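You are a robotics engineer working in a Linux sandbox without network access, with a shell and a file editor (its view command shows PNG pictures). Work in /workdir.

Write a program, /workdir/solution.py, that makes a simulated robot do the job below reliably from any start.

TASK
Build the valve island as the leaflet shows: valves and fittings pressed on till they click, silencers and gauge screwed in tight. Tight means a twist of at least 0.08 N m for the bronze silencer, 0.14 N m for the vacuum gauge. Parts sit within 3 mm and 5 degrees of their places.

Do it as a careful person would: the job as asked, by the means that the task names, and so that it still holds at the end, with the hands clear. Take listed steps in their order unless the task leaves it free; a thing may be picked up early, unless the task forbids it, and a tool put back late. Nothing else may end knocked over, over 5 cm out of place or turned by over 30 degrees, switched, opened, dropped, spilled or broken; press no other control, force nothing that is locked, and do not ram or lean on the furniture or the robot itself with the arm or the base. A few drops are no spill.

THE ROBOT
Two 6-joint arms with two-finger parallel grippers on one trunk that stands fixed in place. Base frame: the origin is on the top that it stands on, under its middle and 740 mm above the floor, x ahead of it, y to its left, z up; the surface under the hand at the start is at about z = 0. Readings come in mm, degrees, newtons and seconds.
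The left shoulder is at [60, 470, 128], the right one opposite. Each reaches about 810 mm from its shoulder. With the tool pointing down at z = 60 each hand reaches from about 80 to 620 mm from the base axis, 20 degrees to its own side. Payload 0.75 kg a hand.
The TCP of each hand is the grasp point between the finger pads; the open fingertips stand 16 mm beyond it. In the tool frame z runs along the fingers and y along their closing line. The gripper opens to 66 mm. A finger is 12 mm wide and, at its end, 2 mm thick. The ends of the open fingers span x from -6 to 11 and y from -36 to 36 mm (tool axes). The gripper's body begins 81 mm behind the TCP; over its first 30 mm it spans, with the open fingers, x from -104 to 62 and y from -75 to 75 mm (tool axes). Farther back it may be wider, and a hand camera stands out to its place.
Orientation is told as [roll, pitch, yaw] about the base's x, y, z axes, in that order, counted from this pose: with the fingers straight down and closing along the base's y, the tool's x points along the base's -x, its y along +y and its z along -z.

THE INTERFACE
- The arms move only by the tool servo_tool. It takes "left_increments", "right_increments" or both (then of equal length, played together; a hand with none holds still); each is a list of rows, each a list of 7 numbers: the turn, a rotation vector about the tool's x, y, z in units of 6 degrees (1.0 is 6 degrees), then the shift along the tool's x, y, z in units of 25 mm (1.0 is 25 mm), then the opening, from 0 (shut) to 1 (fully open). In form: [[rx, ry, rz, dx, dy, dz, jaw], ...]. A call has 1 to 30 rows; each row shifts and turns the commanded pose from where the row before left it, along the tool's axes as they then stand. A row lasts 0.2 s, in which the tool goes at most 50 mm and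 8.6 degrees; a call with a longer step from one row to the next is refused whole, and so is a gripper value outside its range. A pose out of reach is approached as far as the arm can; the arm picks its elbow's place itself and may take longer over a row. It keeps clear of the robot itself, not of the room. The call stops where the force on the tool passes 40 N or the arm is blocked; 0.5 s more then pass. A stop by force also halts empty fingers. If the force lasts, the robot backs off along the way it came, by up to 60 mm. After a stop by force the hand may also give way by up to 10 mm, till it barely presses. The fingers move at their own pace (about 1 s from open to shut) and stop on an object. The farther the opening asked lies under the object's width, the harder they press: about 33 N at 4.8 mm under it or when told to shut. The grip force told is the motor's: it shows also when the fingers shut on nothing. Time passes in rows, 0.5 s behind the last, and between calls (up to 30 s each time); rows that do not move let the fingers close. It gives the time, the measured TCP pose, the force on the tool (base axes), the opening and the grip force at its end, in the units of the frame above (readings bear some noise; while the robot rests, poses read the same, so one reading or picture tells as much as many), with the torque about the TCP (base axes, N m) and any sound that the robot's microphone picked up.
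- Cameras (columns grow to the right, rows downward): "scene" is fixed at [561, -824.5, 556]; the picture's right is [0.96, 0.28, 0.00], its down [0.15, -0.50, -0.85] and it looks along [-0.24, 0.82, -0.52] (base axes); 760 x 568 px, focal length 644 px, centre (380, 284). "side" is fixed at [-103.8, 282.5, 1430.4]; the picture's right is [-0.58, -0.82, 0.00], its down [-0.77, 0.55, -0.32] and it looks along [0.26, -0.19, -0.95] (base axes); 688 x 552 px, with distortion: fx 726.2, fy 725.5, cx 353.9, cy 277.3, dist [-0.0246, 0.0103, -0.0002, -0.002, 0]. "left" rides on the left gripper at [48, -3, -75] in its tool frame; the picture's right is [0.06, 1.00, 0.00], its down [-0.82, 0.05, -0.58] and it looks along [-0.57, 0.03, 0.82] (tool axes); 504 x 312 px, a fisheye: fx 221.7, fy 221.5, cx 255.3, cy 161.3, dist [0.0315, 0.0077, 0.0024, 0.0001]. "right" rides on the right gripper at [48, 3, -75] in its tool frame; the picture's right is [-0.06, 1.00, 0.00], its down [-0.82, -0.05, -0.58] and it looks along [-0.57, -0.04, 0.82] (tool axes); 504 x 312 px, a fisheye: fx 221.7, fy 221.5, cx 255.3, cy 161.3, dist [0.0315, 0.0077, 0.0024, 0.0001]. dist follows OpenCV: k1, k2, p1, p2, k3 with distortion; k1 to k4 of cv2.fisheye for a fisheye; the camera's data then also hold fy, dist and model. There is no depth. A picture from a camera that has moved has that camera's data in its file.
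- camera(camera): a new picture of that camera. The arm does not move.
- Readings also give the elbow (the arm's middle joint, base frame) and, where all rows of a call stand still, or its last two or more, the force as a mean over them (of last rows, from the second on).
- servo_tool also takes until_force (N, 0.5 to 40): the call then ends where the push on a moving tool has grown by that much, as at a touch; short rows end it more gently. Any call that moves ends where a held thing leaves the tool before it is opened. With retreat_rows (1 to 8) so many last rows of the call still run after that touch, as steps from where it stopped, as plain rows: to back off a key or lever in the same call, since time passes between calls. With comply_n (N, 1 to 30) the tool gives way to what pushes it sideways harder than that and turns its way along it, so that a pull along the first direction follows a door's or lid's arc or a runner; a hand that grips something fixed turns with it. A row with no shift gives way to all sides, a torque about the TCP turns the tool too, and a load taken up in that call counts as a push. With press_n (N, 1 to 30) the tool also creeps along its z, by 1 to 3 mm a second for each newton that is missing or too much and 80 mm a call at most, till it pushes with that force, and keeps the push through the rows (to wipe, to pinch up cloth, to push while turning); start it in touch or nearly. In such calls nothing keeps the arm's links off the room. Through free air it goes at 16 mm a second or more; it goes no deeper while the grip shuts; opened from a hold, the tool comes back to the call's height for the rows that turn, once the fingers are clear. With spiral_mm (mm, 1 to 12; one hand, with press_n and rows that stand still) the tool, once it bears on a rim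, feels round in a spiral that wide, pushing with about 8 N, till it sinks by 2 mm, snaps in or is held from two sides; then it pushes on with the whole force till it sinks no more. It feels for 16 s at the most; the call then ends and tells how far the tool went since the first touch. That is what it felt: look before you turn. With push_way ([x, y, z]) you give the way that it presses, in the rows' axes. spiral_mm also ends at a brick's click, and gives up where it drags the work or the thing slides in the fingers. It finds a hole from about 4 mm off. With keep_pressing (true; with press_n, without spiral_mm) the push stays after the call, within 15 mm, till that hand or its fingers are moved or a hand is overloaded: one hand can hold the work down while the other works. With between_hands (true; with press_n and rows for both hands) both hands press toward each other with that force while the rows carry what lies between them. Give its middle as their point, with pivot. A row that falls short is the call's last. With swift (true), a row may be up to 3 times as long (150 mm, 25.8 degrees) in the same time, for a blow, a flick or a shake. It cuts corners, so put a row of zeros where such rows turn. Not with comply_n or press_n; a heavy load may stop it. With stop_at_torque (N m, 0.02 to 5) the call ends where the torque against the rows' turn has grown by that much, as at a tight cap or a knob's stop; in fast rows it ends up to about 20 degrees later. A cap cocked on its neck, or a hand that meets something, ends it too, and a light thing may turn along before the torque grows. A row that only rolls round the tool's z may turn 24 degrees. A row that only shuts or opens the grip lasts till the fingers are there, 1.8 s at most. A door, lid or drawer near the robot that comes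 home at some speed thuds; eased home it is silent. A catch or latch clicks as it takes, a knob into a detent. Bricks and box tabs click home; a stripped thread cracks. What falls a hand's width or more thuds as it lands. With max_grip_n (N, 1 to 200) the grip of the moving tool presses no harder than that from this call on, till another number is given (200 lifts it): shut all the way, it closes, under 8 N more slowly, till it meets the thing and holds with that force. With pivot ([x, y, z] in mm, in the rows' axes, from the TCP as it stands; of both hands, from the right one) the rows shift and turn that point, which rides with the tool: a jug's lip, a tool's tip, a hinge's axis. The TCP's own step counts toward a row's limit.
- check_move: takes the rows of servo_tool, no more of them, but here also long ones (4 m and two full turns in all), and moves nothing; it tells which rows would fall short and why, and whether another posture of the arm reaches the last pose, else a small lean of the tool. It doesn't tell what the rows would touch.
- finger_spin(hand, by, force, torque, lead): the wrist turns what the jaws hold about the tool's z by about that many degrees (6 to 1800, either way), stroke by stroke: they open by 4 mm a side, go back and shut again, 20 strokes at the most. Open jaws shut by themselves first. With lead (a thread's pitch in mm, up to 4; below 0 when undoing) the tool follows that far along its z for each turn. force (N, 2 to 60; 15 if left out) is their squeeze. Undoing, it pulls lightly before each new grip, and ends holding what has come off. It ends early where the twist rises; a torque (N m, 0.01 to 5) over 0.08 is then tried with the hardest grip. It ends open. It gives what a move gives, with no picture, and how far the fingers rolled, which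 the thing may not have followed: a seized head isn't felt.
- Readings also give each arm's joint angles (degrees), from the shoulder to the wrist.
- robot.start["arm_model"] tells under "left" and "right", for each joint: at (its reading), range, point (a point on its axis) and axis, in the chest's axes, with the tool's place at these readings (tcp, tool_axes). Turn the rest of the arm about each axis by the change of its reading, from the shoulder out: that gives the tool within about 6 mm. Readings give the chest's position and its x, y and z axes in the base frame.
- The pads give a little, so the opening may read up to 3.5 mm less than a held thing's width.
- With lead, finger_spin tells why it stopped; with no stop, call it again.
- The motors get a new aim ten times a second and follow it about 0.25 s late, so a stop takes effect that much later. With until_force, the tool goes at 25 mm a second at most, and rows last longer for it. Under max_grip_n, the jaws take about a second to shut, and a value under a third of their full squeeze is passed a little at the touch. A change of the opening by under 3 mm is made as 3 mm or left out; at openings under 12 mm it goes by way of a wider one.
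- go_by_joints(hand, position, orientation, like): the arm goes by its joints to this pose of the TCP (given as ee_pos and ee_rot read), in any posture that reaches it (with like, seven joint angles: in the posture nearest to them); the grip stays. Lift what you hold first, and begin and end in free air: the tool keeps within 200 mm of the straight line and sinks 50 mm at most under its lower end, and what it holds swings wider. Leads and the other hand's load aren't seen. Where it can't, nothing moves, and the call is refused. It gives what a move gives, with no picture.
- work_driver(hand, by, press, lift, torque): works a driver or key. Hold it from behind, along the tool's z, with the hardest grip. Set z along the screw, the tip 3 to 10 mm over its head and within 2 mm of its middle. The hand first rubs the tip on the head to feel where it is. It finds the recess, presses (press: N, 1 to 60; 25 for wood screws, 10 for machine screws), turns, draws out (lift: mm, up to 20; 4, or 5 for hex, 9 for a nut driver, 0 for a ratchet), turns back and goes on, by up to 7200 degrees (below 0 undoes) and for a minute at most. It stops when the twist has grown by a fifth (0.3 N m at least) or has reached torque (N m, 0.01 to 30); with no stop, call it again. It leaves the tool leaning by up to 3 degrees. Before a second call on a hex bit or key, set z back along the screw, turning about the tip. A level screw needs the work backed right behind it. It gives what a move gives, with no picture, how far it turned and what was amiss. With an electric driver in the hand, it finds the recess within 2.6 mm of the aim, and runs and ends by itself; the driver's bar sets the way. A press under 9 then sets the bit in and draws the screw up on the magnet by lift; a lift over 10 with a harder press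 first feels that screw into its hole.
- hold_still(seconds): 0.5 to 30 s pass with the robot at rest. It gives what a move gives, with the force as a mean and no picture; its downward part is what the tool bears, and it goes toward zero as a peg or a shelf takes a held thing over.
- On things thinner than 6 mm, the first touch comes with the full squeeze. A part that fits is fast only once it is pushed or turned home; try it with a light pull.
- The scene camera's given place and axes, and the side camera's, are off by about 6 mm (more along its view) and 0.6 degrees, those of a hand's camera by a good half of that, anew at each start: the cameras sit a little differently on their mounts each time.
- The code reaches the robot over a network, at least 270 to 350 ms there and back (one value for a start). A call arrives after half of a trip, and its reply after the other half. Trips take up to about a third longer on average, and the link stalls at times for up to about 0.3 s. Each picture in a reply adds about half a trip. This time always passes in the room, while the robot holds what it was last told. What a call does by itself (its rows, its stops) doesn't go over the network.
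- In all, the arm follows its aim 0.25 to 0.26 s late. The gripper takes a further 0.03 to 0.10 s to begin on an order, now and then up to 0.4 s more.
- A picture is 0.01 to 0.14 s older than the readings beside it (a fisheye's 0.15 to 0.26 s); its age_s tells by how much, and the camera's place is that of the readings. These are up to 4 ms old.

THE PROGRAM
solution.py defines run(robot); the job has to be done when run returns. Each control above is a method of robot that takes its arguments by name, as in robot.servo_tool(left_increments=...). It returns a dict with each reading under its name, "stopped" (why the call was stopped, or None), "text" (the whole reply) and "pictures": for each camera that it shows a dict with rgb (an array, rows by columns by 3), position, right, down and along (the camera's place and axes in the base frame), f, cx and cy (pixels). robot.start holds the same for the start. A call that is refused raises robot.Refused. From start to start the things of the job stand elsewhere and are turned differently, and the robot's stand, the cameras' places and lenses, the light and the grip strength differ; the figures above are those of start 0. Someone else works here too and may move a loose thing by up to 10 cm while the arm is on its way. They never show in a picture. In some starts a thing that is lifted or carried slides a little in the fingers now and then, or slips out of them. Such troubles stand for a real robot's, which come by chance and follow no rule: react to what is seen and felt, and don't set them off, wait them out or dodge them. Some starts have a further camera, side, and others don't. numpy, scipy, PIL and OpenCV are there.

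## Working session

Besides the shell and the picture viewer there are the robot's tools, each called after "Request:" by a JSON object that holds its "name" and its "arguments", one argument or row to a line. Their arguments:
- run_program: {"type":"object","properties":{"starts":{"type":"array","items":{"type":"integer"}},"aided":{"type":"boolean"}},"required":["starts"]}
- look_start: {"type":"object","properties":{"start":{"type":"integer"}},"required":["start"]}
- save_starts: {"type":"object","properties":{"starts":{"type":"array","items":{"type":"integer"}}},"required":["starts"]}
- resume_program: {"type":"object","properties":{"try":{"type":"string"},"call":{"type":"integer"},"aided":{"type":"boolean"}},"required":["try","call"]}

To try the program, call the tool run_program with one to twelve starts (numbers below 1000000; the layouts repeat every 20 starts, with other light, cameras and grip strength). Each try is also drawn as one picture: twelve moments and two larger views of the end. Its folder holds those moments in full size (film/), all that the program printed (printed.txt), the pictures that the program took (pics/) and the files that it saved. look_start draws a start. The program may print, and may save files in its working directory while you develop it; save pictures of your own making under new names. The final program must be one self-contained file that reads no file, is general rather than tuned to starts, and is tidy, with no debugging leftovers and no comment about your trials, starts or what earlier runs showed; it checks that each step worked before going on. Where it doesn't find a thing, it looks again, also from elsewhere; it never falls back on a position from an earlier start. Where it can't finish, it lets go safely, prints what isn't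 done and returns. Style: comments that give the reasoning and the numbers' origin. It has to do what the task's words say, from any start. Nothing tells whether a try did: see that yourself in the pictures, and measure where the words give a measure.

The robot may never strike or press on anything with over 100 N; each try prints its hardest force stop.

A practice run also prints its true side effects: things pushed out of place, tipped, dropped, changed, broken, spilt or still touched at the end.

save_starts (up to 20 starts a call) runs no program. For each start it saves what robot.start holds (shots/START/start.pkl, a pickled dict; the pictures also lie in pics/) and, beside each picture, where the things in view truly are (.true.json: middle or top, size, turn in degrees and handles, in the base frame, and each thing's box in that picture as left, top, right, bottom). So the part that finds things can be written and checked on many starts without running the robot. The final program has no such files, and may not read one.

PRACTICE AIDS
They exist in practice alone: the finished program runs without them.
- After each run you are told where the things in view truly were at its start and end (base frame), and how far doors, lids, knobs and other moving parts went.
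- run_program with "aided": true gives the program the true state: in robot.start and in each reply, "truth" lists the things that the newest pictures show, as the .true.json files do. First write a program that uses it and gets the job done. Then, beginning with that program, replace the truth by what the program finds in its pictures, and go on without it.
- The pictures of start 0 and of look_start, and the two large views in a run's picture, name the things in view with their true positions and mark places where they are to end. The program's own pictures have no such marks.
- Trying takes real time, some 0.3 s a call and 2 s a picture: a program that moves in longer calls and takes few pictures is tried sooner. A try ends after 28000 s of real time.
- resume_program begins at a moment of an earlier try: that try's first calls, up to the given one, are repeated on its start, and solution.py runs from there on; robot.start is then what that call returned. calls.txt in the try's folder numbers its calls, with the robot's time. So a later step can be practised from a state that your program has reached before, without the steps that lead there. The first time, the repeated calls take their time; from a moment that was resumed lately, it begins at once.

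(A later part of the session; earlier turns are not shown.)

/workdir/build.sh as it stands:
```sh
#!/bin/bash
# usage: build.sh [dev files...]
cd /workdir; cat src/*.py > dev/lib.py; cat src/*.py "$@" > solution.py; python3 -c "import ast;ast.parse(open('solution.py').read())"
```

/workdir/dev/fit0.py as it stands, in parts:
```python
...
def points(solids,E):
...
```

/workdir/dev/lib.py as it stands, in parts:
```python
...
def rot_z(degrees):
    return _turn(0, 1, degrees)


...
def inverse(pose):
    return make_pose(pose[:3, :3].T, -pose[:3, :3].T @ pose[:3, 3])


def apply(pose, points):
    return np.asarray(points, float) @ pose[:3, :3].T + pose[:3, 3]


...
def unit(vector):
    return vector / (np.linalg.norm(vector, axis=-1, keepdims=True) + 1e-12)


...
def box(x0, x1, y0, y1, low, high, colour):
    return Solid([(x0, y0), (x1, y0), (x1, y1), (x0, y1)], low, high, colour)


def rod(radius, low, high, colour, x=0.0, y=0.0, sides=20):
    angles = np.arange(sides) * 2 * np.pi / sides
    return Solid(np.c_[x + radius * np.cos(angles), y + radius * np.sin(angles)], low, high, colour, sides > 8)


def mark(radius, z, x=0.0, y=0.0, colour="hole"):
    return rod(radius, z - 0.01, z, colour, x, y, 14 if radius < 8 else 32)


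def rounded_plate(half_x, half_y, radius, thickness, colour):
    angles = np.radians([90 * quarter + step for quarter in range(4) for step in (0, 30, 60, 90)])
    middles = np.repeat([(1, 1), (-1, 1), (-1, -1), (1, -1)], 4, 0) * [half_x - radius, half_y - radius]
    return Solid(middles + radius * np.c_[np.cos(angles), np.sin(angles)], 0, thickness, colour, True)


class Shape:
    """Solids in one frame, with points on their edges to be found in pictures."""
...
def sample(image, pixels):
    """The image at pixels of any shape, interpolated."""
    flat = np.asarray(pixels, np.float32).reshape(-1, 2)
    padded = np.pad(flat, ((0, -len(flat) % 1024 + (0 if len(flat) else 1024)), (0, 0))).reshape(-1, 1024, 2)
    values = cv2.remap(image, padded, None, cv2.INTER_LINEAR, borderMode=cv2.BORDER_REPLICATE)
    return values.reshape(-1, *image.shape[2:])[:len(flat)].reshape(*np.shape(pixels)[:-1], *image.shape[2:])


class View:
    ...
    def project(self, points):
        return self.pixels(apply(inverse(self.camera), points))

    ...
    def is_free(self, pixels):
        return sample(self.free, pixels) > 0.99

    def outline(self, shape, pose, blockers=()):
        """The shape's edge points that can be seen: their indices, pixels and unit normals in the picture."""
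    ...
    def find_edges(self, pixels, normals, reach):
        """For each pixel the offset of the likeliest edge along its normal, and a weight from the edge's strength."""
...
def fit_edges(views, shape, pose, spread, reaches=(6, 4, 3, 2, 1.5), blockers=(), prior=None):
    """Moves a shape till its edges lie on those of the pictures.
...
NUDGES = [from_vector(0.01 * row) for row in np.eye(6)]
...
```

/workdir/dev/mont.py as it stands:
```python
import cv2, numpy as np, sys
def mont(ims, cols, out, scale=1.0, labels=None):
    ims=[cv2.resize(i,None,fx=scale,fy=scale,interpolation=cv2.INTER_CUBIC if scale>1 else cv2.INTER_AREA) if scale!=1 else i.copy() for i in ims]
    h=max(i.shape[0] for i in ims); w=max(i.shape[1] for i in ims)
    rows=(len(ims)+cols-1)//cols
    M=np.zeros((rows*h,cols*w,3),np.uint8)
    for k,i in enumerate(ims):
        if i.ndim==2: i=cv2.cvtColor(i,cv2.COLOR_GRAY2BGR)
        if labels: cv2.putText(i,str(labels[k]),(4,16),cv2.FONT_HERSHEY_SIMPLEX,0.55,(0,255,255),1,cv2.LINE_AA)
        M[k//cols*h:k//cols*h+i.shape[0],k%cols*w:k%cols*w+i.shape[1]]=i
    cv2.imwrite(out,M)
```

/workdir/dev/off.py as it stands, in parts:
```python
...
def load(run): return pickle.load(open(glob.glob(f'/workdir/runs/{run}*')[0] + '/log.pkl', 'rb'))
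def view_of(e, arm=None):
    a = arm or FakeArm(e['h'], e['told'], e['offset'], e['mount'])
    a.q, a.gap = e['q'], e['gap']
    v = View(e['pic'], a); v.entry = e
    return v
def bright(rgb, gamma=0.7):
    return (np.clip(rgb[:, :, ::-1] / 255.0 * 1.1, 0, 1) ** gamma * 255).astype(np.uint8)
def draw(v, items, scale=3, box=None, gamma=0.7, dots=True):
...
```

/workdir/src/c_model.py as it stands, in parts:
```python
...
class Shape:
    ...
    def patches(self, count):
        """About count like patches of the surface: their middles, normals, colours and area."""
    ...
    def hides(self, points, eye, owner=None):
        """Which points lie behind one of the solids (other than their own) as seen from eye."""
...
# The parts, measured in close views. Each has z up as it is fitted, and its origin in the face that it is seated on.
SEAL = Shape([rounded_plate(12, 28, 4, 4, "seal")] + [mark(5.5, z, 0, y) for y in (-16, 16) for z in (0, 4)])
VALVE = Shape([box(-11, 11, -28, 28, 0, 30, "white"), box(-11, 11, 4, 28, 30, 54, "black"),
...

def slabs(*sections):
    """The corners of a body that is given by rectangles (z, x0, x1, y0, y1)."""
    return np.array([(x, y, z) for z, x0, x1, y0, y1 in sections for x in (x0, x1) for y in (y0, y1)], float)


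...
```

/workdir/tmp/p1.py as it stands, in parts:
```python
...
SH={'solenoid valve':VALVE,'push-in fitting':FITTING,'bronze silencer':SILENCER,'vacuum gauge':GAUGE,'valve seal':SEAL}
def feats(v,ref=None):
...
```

```bash
cd /workdir && cat > tmp/g1.py <<'E'
import sys; sys.path.insert(0,'dev'); sys.path.insert(0,'tmp')
from p1 import *
out=pickle.load(open('tmp/poses2.pkl','rb'))
VS={st:[view_of(e) for e in load(f'007_start{st}') if e['kind']=='cam' and isinstance(e['tag'],tuple)] for st in (0,4,9,12)}
MK={
'valve seal':(dict(hx=12,hy=28,r=4,t=4,h1=5.5,h2=5.5,hy1=16),lambda p:Shape([rounded_plate(p['hx'],p['hy'],p['r'],p['t'],'seal')]+[mark(r,z,0,y) for y,r in((-p['hy1'],p['h1']),(p['hy1'],p['h2'])) for z in (0,p['t'])])),
'solenoid valve':(dict(hx=11,hy=28,h=30,cx=10.9,c0=4,c1=27.9,ch=54,br=3,bh=32,by=-14,h1=4.6,h2=3.3,y1=-16,y2=16),lambda p:Shape([box(-p['hx'],p['hx'],-p['hy'],p['hy'],0,p['h'],'white'),box(-p['cx'],p['cx'],p['c0'],p['c1'],p['h'],p['ch'],'black'),rod(p['br'],p['h'],p['bh'],'blue',0,p['by'],10),mark(p['h1'],0,0,p['y1']),mark(p['h2'],0,0,p['y2'])])),
'push-in fitting':(dict(sr=3.8,s=9.5,r=8,h=17,cr=7,ch=21),lambda p:Shape([rod(p['sr'],-p['s'],0,'brass'),rod(p['r'],0,p['h'],'metal'),rod(p['cr'],p['h'],p['ch'],'blue')],1.2)),
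'bronze silencer':(dict(sr=4.5,s=8,r=11.55,h=8,cr=9.5,ch=38),lambda p:Shape([rod(p['sr'],-p['s'],0,'brass'),rod(p['r'],0,p['h'],'brass',sides=6),rod(p['cr'],p['h'],p['ch'],'bronze')])),
'vacuum gauge':(dict(sr=4.5,s=8,r=7,h=14,cr=21,ch=34,d=19.3),lambda p:Shape([rod(p['sr'],-p['s'],0,'brass'),rod(p['r'],0,p['h'],'brass',sides=6),rod(p['cr'],p['h'],p['ch'],'black',sides=36),mark(p['d'],p['ch'],colour='white')])),
}
import lib
def samples(self,spacing):
    if not hasattr(self,'_n'): pass
    return _es(self,spacing)
for name,(p,mk) in MK.items():
    items=[[[VS[st][i] for i in idx],T] for st,tag,idx,T in out if tag[0]==name]
    sh=mk(p)
    for it in items:
        if name in('bronze silencer','vacuum gauge'):
            it[1]=max((fit_edges(it[0],sh,it[1]@rot_z(a),(3,3,3,8,8,20),(3,2,1.5)) for a in (0,15,30,45)),key=lambda r:r[1])[0]
    for rnd,reach in enumerate((4,3,3,2,2,1.5)):
        sh=mk(p); keys=list(p)
        # derivative of the sample points: keep the sample counts by scaling
        D=[]
        for k in keys:
            for eps in (1e-4,-1e-4):
                s2=mk({**p,k:p[k]+eps})
                if len(s2.points)==len(sh.points) and np.abs(s2.points-sh.points).max()<0.01: break
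            D.append((s2.points-sh.points)/eps)
        H=np.eye(len(keys))*0.5; g=np.zeros(len(keys)); shares=[]
        for it in items:
            it[1],share,_=fit_edges(it[0],sh,it[1],(3,3,3,8,8,8),(reach,reach)); T=it[1]; A=[];B=[];r=[];w=[]; shares.append(share)
            for v in it[0]:
                shown,px,n,_=v.outline(sh,T)
                if len(shown)<8: continue
                off,wt=v.find_edges(px,n,reach); P=sh.points[shown]
                A.append(np.stack([((v.project(apply(T,P+0.01*d[shown]))-px)*n).sum(1)/0.01 for d in D],1))
                B.append(np.stack([((v.project(apply(T@N,P))-px)*n).sum(1)/0.01 for N in NUDGES],1)); r.append(off); w.append(wt/(1+(off/(0.4*reach))**2))
            A,B,r,w=np.vstack(A),np.vstack(B),np.concatenate(r),np.concatenate(w)
            Bi=np.linalg.inv(B.T@(B*w[:,None])+np.eye(6)*.1); AB=A.T@(B*w[:,None])
            H+=A.T@(A*w[:,None])-AB@Bi@AB.T; g+=A.T@(w*r)-AB@Bi@(B.T@(w*r))
        d=np.linalg.solve(H,g); p={k:p[k]+float(np.clip(x*1.3,-1,1)) for k,x in zip(keys,d)}
    print(name,{k:round(v,2) for k,v in p.items()},np.round(shares,2))
    ims=[]
    for it in items[:3]:
        for v in it[0][:7]: ims.append(cv2.resize(draw(v,[(mk(p),it[1])],4,{'push-in fitting':80,'bronze silencer':120}.get(name,160)),(280,280),interpolation=cv2.INTER_AREA))
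    mont(ims,7,f'tmp/g_{name.split()[-1]}.png')
E
time python3 tmp/g1.py
```

```text
valve seal {'hx': 11.99, 'hy': 27.91, 'r': 4.42, 't': 3.46, 'h1': 5.15, 'h2': 5.13, 'hy1': 16.0} [0.88 0.92 0.95 0.84]
solenoid valve {'hx': 10.68, 'hy': 27.77, 'h': 30.01, 'cx': 10.42, 'c0': 2.82, 'c1': 27.46, 'ch': 53.36, 'br': 3.36, 'bh': 32.32, 'by': -15.97, 'h1': 5.83, 'h2': 3.78, 'y1': -16.0, 'y2': 15.82} [0.82 0.8  0.78 0.81 0.7  0.65 0.73 0.79]
push-in fitting {'sr': 3.72, 's': 9.14, 'r': 7.86, 'h': 16.93, 'cr': 6.98, 'ch': 20.78} [0.61 0.64 0.78 0.7  0.7  0.72 0.74 0.72]
bronze silencer {'sr': 4.22, 's': 7.72, 'r': 11.5, 'h': 8.08, 'cr': 9.51, 'ch': 37.02} [0.68 0.71 0.62 0.7 ]
vacuum gauge {'sr': 4.31, 's': 7.8, 'r': 8.04, 'h': 13.72, 'cr': 20.63, 'ch': 34.07, 'd': 18.8} [0.68 0.8  0.75 0.75]
real	0m29.230s
user	0m25.658s
sys	0m1.482s
```

```bash
cd /workdir && python3 - <<'E'
import cv2,numpy as np
a=[cv2.imread(f'tmp/g_{n}.png') for n in('fitting','silencer','gauge')]
cv2.imwrite('tmp/a.png',np.vstack([a[0][280:840],a[1][:280],a[2][:560]]))
E
```

```text
(no output)
```

View /workdir/tmp/a.png

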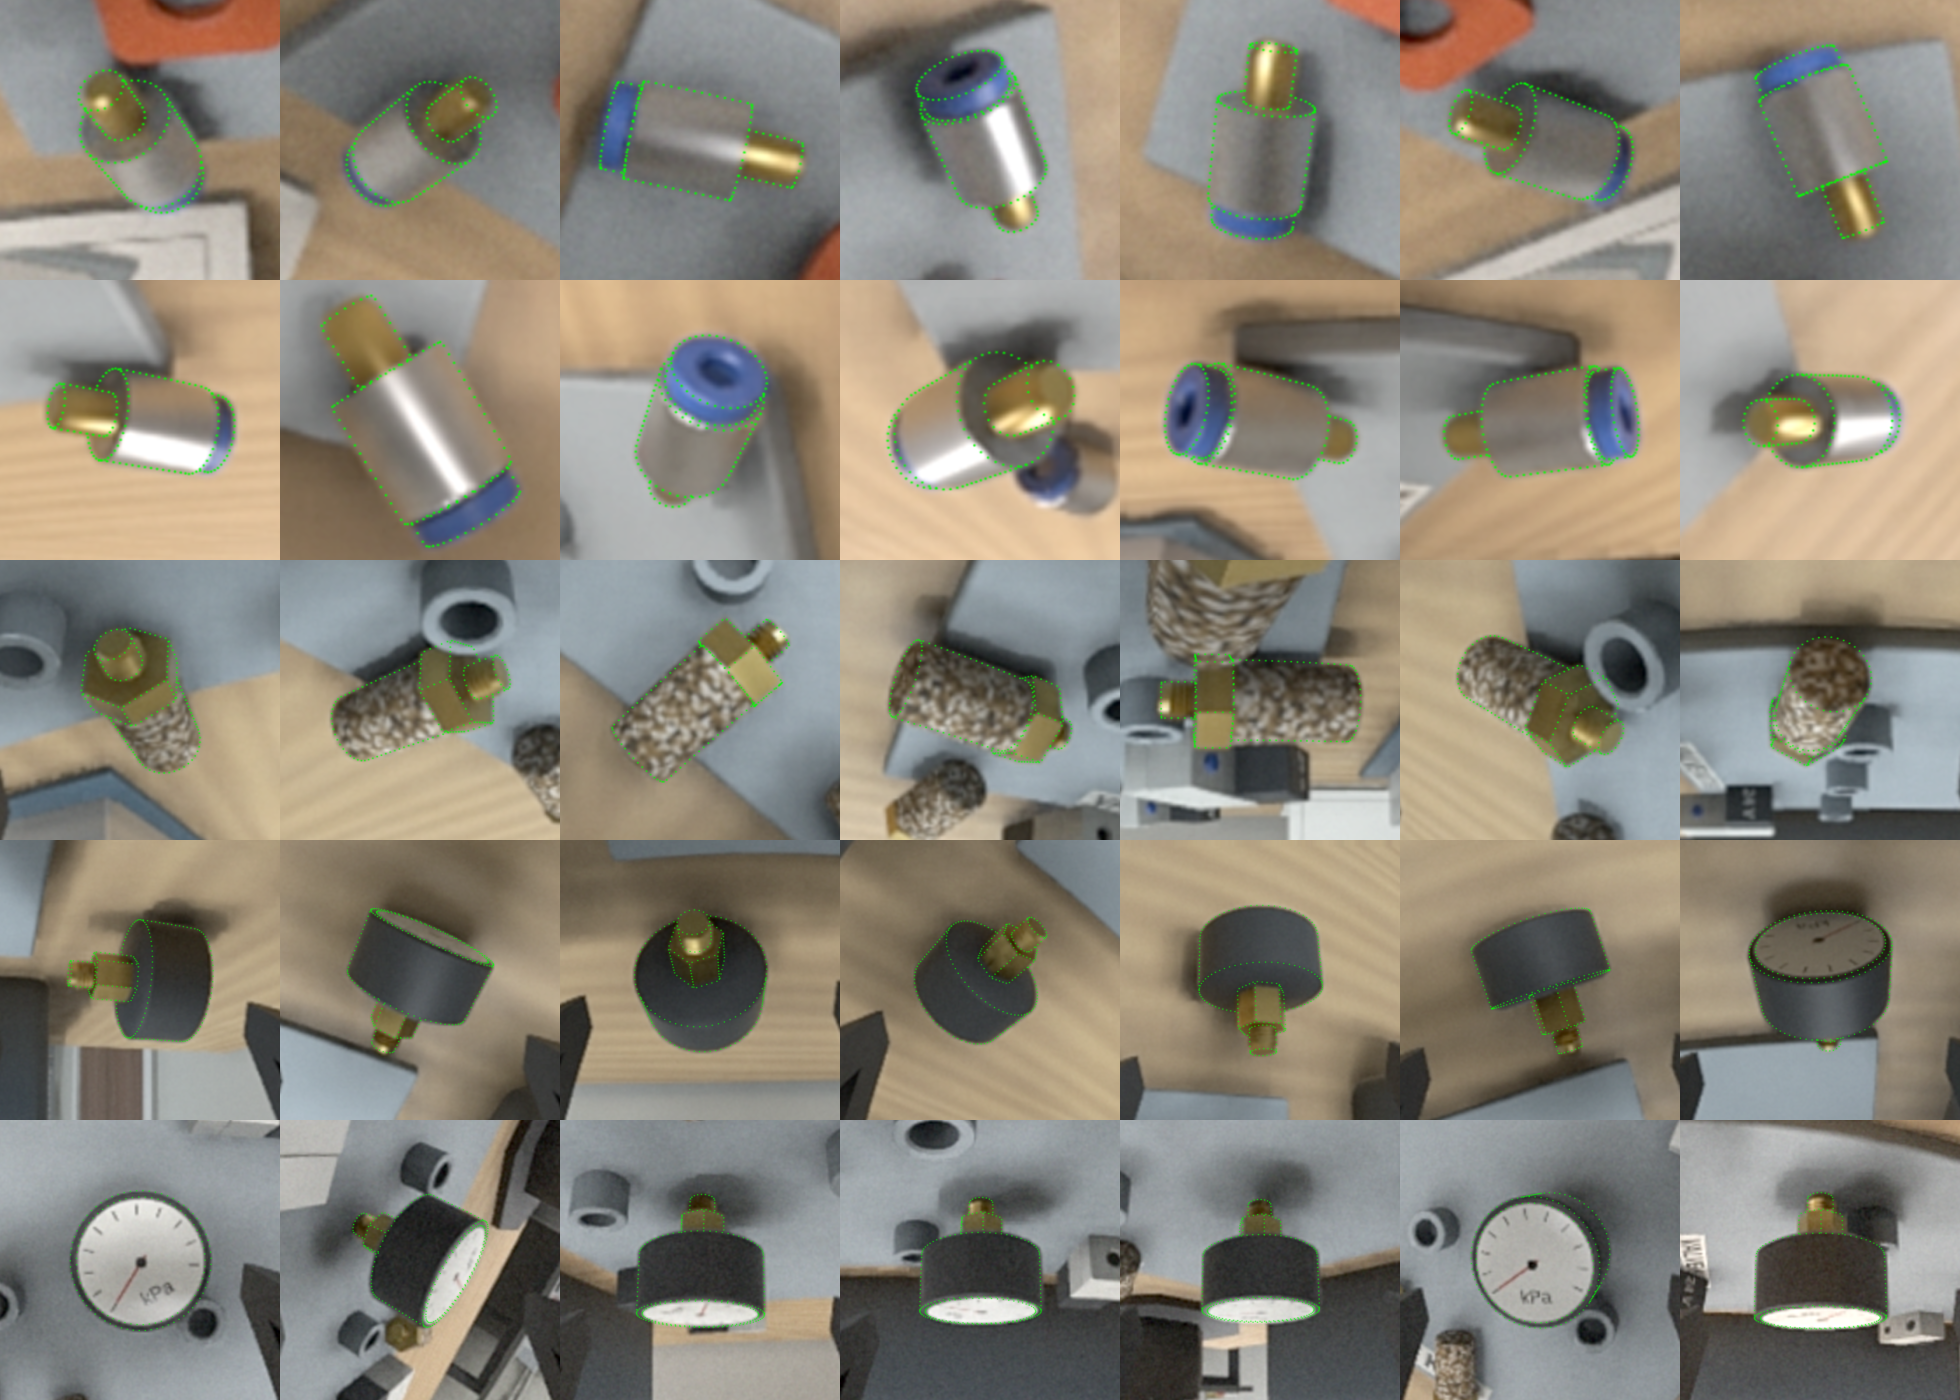

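```bash
cd /workdir && python3 - <<'E'
s=open('src/c_model.py').read()
a=s.index('SEAL = Shape('); b=s.index('def slabs')
s=s[:a]+'''SEAL = Shape([rounded_plate(12, 28, 4.4, 3.7, "seal")] + [mark(5.15, z, 0, y) for y in (-16, 16) for z in (0, 3.7)])
VALVE = Shape([box(-10.8, 10.8, -27.9, 27.9, 0, 30, "white"), box(-10.5, 10.5, 2.8, 27.6, 30, 53.5, "black"),
               rod(3.4, 30, 32.3, "blue", 0, -16, 10), mark(5.8, 0, 0, -16), mark(3.8, 0, 0, 16)])
FITTING = Shape([rod(3.75, -9.3, 0, "brass"), rod(7.9, 0, 17, "metal"), rod(7, 17, 20.8, "blue"), mark(3, 20.8)], 1.2)
SILENCER = Shape([rod(4.3, -7.8, 0, "brass"), rod(11.5, 0, 8, "brass", sides=6), rod(9.5, 8, 37.2, "bronze")])
GAUGE = Shape([rod(4.3, -7.8, 0, "brass"), rod(8.05, 0, 13.8, "brass", sides=6), rod(20.7, 13.8, 34, "black", sides=36),
               mark(18.8, 34, colour="white")])


'''+s[b:]
open('src/c_model.py','w').write(s)
E
./build.sh; cat > tmp/q1.py <<'E'
import sys; sys.path.insert(0,'dev'); sys.path.insert(0,'tmp')
from p1 import *
out=pickle.load(open('tmp/poses2.pkl','rb'))
for sh in SH.values(): sh.pat=sh.patches(300)
rows=[]
for st in (0,4,9,12):
    V=[view_of(e) for e in load(f'007_start{st}') if e['kind']=='cam' and isinstance(e['tag'],tuple)]
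    refs=np.array([feats(v) for v in V]); data={}
    for h in ('left','right'):
        k=[i for i,v in enumerate(V) if v.arm.side==h and refs[i,3]>0.05]; ref=np.median(refs[k],0); print(st,h,ref,refs[k].std(0))
        for v in V:
            if v.arm.side==h: v.F=feats(v,ref); data.setdefault((h,'all'),[]).append(v.F[::4,::4][v.free[::4,::4]>0])
    for s,tag,idx,T in out:
        if s!=st: continue
        sh=SH[tag[0]]; W=[V[i] for i in idx]; T=fit_edges(W,sh,T,(3,3,3,8,8,8),(3,2,1.5))[0]
        pts,nrm,col,area=sh.pat
        for v in W:
            eye=apply(inverse(T),v.camera[:3,3]); px=v.project(apply(T,pts))
            ok=((unit(eye-pts)*nrm).sum(1)>0.3)&~sh.hides(pts+0.3*nrm,eye)&v.is_free(px)
            _,ep,_,_=v.outline(sh,T)
            if len(ep): ok&=np.linalg.norm(px[:,None]-ep,axis=2).min(1)>1.8
            f=sample(v.F,px)
            for c in set(col): data.setdefault((v.arm.side,c),[]).append(f[ok&(col==c)])
    data={k:np.vstack(x) for k,x in data.items()}
    pickle.dump(data,open(f'tmp/col{st}.pkl','wb'))
    C=dict(white=(255,0,255),black=(0,255,0),blue=(255,100,0),brass=(0,255,255),bronze=(0,128,255),metal=(255,255,0),seal=(0,0,255))
    row=[]
    for h in ('left','right'):
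      for ax,(lo,hi) in ((0,(-.4,.6)),(2,(-2,1))):
        A=data[(h,'all')]; H=np.histogram2d(A[:,1],A[:,ax],(400,400),((-.6,1.2),(lo,hi)))[0]; H=cv2.GaussianBlur(H,(0,0),1)
        im=cv2.cvtColor(np.uint8(np.log1p(H*3)/np.log1p(H.max()*3)*255),cv2.COLOR_GRAY2BGR)
        for c,colr in C.items():
            if (h,c) in data:
                D=data[(h,c)]; D=D[np.random.default_rng(0).permutation(len(D))[:350]]
                y=((D[:,1]+.6)/1.8*400).astype(int).clip(0,399); x=((D[:,ax]-lo)/(hi-lo)*400).astype(int).clip(0,399); im[y,x]=colr
        row.append(im)
    rows+=row
    for k,D in sorted(data.items()):
        if k[1] not in('all','hole') and len(D): print('   ',k,np.median(D,0),(np.percentile(D,84,axis=0)-np.percentile(D,16,axis=0))/2)
mont(rows,4,'tmp/a.png')
E
python3 tmp/q1.py
```

```text
0 left [0.21 0.3  4.7  0.2 ] [0.02 0.03 0.12 0.09]
0 right [0.14 0.26 4.72 0.31] [0.01 0.02 0.13 0.1 ]
    ('left', np.str_('blue')) [-0.28 -0.44 -1.01  0.21] [0.13 0.12 0.43 0.07]
    ('left', np.str_('brass')) [ 0.23  0.71 -0.41  0.29] [0.05 0.14 0.45 0.13]
    ('left', np.str_('metal')) [ 0.04  0.1  -0.24  0.16] [0.03 0.04 0.26 0.08]
    ('left', np.str_('seal')) [ 0.83  0.55 -0.37  0.11] [0.06 0.11 0.22 0.06]
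    ('right', np.str_('black')) [ 0.02  0.08 -1.11  0.12] [0.07 0.08 0.33 0.09]
    ('right', np.str_('brass')) [ 0.24  0.71 -0.66  0.2 ] [0.06 0.11 0.36 0.09]
    ('right', np.str_('bronze')) [ 0.17  0.28 -0.33  0.3 ] [0.04 0.06 0.46 0.05]
    ('right', np.str_('white')) [0.04 0.11 0.32 0.1 ] [0.04 0.04 0.54 0.07]
4 left [0.23 0.34 4.75 0.26] [0.02 0.04 0.13 0.13]
4 right [0.18 0.28 4.68 0.21] [0.04 0.06 0.29 0.09]
    ('left', np.str_('blue')) [-0.23 -0.48 -0.62  0.25] [0.09 0.1  0.36 0.05]
    ('left', np.str_('brass')) [ 0.22  0.68 -0.31  0.27] [0.05 0.13 0.42 0.13]
    ('left', np.str_('metal')) [ 0.05  0.11 -0.22  0.15] [0.06 0.08 0.29 0.1 ]
    ('left', np.str_('seal')) [ 0.82  0.53 -0.35  0.1 ] [0.07 0.11 0.25 0.07]
    ('right', np.str_('black')) [ 0.03  0.09 -1.26  0.18] [0.03 0.03 0.44 0.09]
    ('right', np.str_('blue')) [-0.14 -0.28 -1.18  0.19] [0.03 0.04 0.   0.  ]
    ('right', np.str_('brass')) [ 0.23  0.71 -0.54  0.22] [0.06 0.14 0.44 0.09]
    ('right', np.str_('bronze')) [ 0.18  0.28 -0.21  0.31] [0.03 0.06 0.46 0.05]
    ('right', np.str_('white')) [0.05 0.12 0.31 0.11] [0.01 0.02 0.44 0.06]
9 left [0.24 0.32 4.63 0.18] [0.05 0.08 0.28 0.12]
9 right [0.24 0.32 4.67 0.22] [0.04 0.06 0.21 0.12]
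    ('left', np.str_('blue')) [-0.21 -0.41 -1.13  0.23] [0.13 0.09 0.38 0.07]
    ('left', np.str_('brass')) [ 0.24  0.72 -0.37  0.31] [0.05 0.13 0.46 0.11]
    ('left', np.str_('metal')) [ 0.05  0.11 -0.31  0.2 ] [0.07 0.08 0.4  0.1 ]
    ('left', np.str_('seal')) [ 0.84  0.56 -0.44  0.12] [0.06 0.1  0.21 0.06]
    ('right', np.str_('black')) [ 0.03  0.09 -1.06  0.16] [0.05 0.07 0.3  0.08]
    ('right', np.str_('blue')) [-0.43 -0.56 -0.21  0.25] [0. 0. 0. 0.]
    ('right', np.str_('brass')) [ 0.26  0.77 -0.39  0.24] [0.11 0.22 0.4  0.11]
    ('right', np.str_('bronze')) [ 0.17  0.28 -0.19  0.33] [0.04 0.07 0.3  0.05]
    ('right', np.str_('white')) [0.03 0.11 0.32 0.11] [0.01 0.01 0.45 0.06]
12 left [0.17 0.28 4.78 0.24] [0.04 0.05 0.17 0.1 ]
12 right [0.19 0.3  4.99 0.23] [0.03 0.04 0.15 0.12]
    ('left', np.str_('blue')) [-0.26 -0.44 -0.97  0.27] [0.07 0.06 0.46 0.05]
    ('left', np.str_('brass')) [ 0.24  0.71 -0.51  0.3 ] [0.05 0.12 0.34 0.11]
    ('left', np.str_('metal')) [ 0.05  0.11 -0.34  0.2 ] [0.03 0.04 0.4  0.11]
    ('left', np.str_('seal')) [ 0.86  0.58 -0.57  0.1 ] [0.05 0.08 0.18 0.07]
    ('right', np.str_('black')) [ 0.03  0.09 -1.06  0.11] [0.04 0.05 0.46 0.09]
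    ('right', np.str_('blue')) [-0.14 -0.29 -1.21  0.22] [0. 0. 0. 0.]
    ('right', np.str_('brass')) [ 0.28  0.77 -0.5   0.18] [0.08 0.13 0.29 0.1 ]
    ('right', np.str_('bronze')) [ 0.18  0.28 -0.38  0.32] [0.04 0.07 0.35 0.05]
    ('right', np.str_('white')) [0.05 0.11 0.34 0.1 ] [0.02 0.02 0.5  0.08]
```

View /workdir/tmp/a.png

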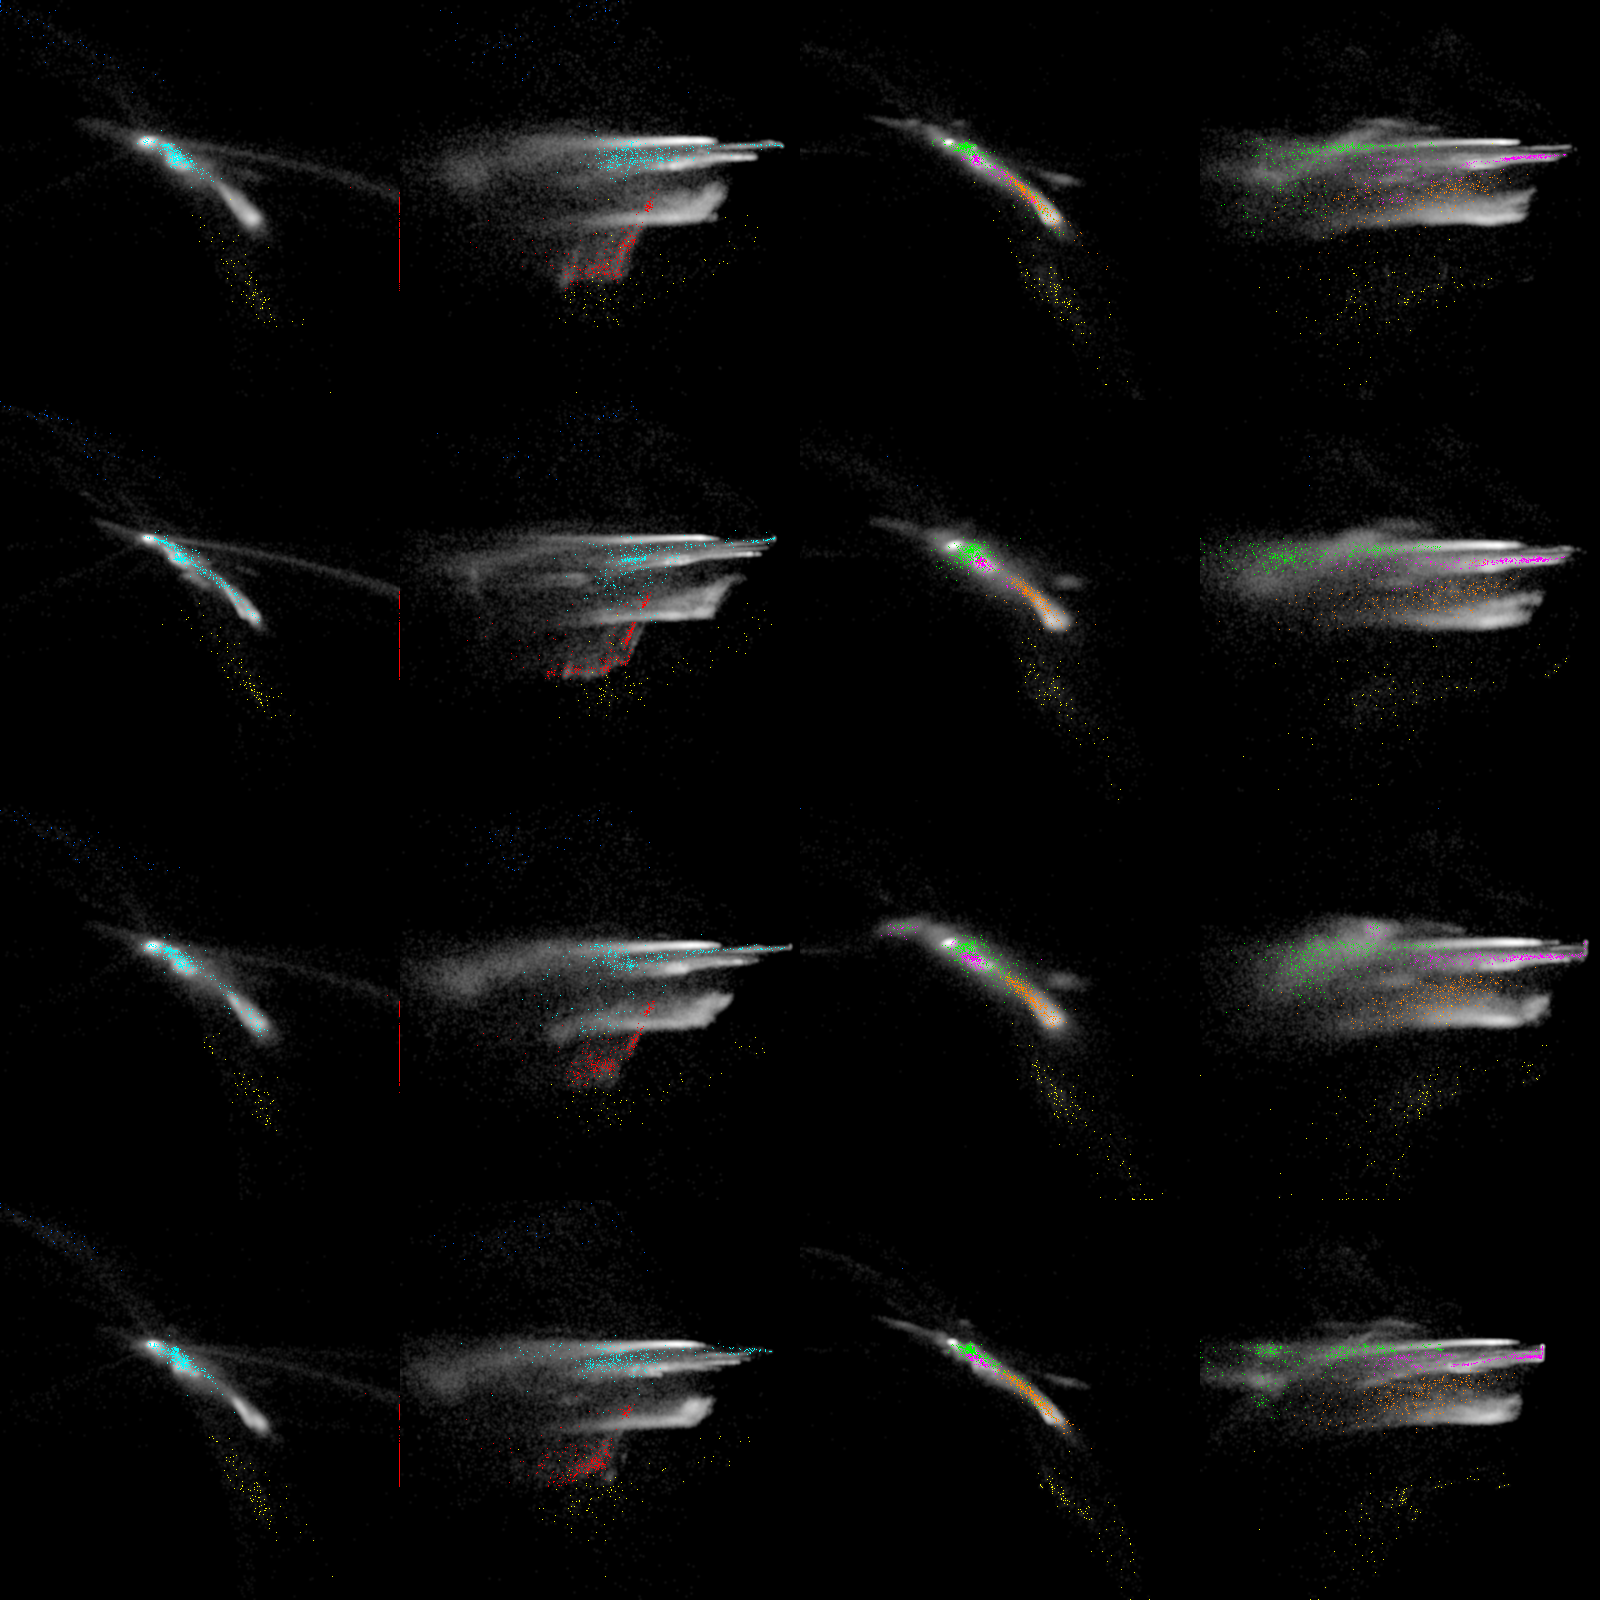

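```bash
cd /workdir
cat > tmp/o1.py <<'E'
import sys; sys.path.insert(0,'dev'); sys.path.insert(0,'tmp')
from off import *
ims=[]
for st in (0,4):
    V=[view_of(e) for e in load(f'007_start{st}') if e['kind']=='cam' and e['tag']!='cal']
    X,Y=np.meshgrid(np.arange(660,130,-0.75),np.arange(680,-680,-0.75),indexing='ij'); P=np.dstack([X,Y,0*X+8.5])
    acc=np.zeros(X.shape+(3,)); W=np.zeros(X.shape)+1e-30
    for v in V:
        d=P-v.camera[:3,3]; r=np.linalg.norm(d,axis=2); px=v.project(P); w=(np.clip(-d[...,2]/r,0,1)**2/r*100)**8*v.is_free(px)*(d@v.camera[:3,2]>0)
        acc+=w[...,None]*sample(v.image,px); W+=w
    im=bright(acc/W[...,None],0.8)
    for x in range(150,660,50): cv2.putText(im,str(x),(2,int((660-x)/.75)),0,.4,(0,255,0)); 
    for y in range(-650,680,50):
        cv2.putText(im,str(y),(int((680-y)/.75)-10,12),0,.4,(0,255,0))
        for x in range(150,660,50): cv2.circle(im,(int((680-y)/.75),int((660-x)/.75)),1,(0,255,0),-1)
    ims.append(im)
mont(ims,1,'tmp/a.png')
E
python3 tmp/o1.py; python3 - <<'E'
import json,glob,numpy as np
for s in range(20):
    T=[]
    for f in glob.glob(f'/workdir/shots/{s}/pics/*.true.json'):
        for t in json.load(open(f))['things']:
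            if not any(u['centre']==t['centre'] for u in T): T.append(t)
    b=[t for t in T if t['name']=='manifold block'][0]
    S=sorted([t['centre'][:2]+[t['yaw']] for t in T if t['name']=='valve seal'],key=lambda c:c[1])
    print(s,b['centre'][:2],b['yaw'],'seal',len(S),S[0],S[-1],'dy',S[0][1]-b['centre'][1],len(T), [(t['centre'],t['tilt']) for t in T if t['name']=='vacuum gauge'])
E
```

```text
0 [401.0, 42.0] -88.0 seal 4 [430.0, 265.0, -90.0] [430.0, 433.0, -90.0] dy 223.0 16 [([532.0, -374.0, 21.0], 90)]
1 [417.0, 74.0] -91.0 seal 4 [425.0, 323.0, -87.0] [414.0, 491.0, -87.0] dy 249.0 16 [([417.0, -322.0, 29.0], 0)]
2 [359.0, -10.0] -79.0 seal 4 [430.0, 215.0, -90.0] [430.0, 383.0, -90.0] dy 225.0 16 [([274.0, -368.0, 29.0], 0)]
3 [367.0, -7.0] -84.0 seal 4 [430.0, 215.0, -90.0] [430.0, 383.0, -90.0] dy 222.0 16 [([520.0, -422.0, 21.0], 0)]
4 [403.0, -11.0] -90.0 seal 4 [411.0, 216.0, -95.0] [427.0, 383.0, -95.0] dy 227.0 16 [([314.0, -372.0, 29.0], 0)]
5 [390.0, -12.0] -90.0 seal 4 [430.0, 215.0, -90.0] [430.0, 383.0, -90.0] dy 227.0 16 [([499.0, -425.0, 21.0], 0)]
6 [401.0, -15.0] -91.0 seal 4 [422.0, 224.0, -92.0] [427.0, 392.0, -92.0] dy 239.0 16 [([324.0, -218.0, 29.0], 0)]
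7 [390.0, 88.0] -90.0 seal 4 [419.0, 314.0, -91.0] [422.0, 482.0, -91.0] dy 226.0 16 [([280.0, -325.0, 29.0], 0)]
8 [390.0, 48.0] -95.0 seal 4 [430.0, 265.0, -90.0] [430.0, 433.0, -90.0] dy 217.0 16 [([231.0, -388.0, 21.0], 0)]
9 [368.0, 100.0] -89.0 seal 4 [430.0, 315.0, -90.0] [430.0, 483.0, -90.0] dy 215.0 16 [([283.0, -137.0, 29.0], 0)]
10 [376.0, 35.0] -81.0 seal 4 [430.0, 265.0, -90.0] [430.0, 433.0, -90.0] dy 230.0 16 [([342.0, -382.0, 29.0], 0)]
11 [404.0, -3.0] -85.0 seal 4 [430.0, 215.0, -90.0] [430.0, 383.0, -90.0] dy 218.0 16 [([515.0, -285.0, 21.0], 0)]
12 [395.0, -56.0] -83.0 seal 4 [416.0, 172.0, -88.0] [409.0, 340.0, -88.0] dy 228.0 16 [([221.0, -280.0, 19.0], 36)]
13 [410.0, -23.0] -89.0 seal 4 [423.0, 220.0, -87.0] [415.0, 388.0, -87.0] dy 243.0 16 [([224.0, -401.0, 21.0], 0)]
14 [358.0, 32.0] -82.0 seal 4 [421.0, 282.0, -85.0] [408.0, 450.0, -85.0] dy 250.0 16 [([381.0, -352.0, 29.0], 0)]
15 [412.0, -75.0] -88.0 seal 4 [430.0, 165.0, -90.0] [430.0, 333.0, -90.0] dy 240.0 16 [([372.0, -479.0, 29.0], 0)]
16 [399.0, -49.0] -91.0 seal 4 [412.0, 169.0, -90.0] [413.0, 337.0, -90.0] dy 218.0 16 [([482.0, -450.0, 21.0], 0)]
17 [368.0, 95.0] -95.0 seal 4 [416.0, 329.0, -91.0] [420.0, 497.0, -91.0] dy 234.0 16 [([262.0, -335.0, 29.0], 0)]
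18 [396.0, -55.0] -89.0 seal 4 [430.0, 165.0, -90.0] [430.0, 333.0, -90.0] dy 220.0 16 [([267.0, -268.0, 29.0], 0)]
19 [363.0, 44.0] -85.0 seal 4 [419.0, 274.0, -88.0] [414.0, 442.0, -88.0] dy 230.0 16 [([310.0, -386.0, 29.0], 0)]
```

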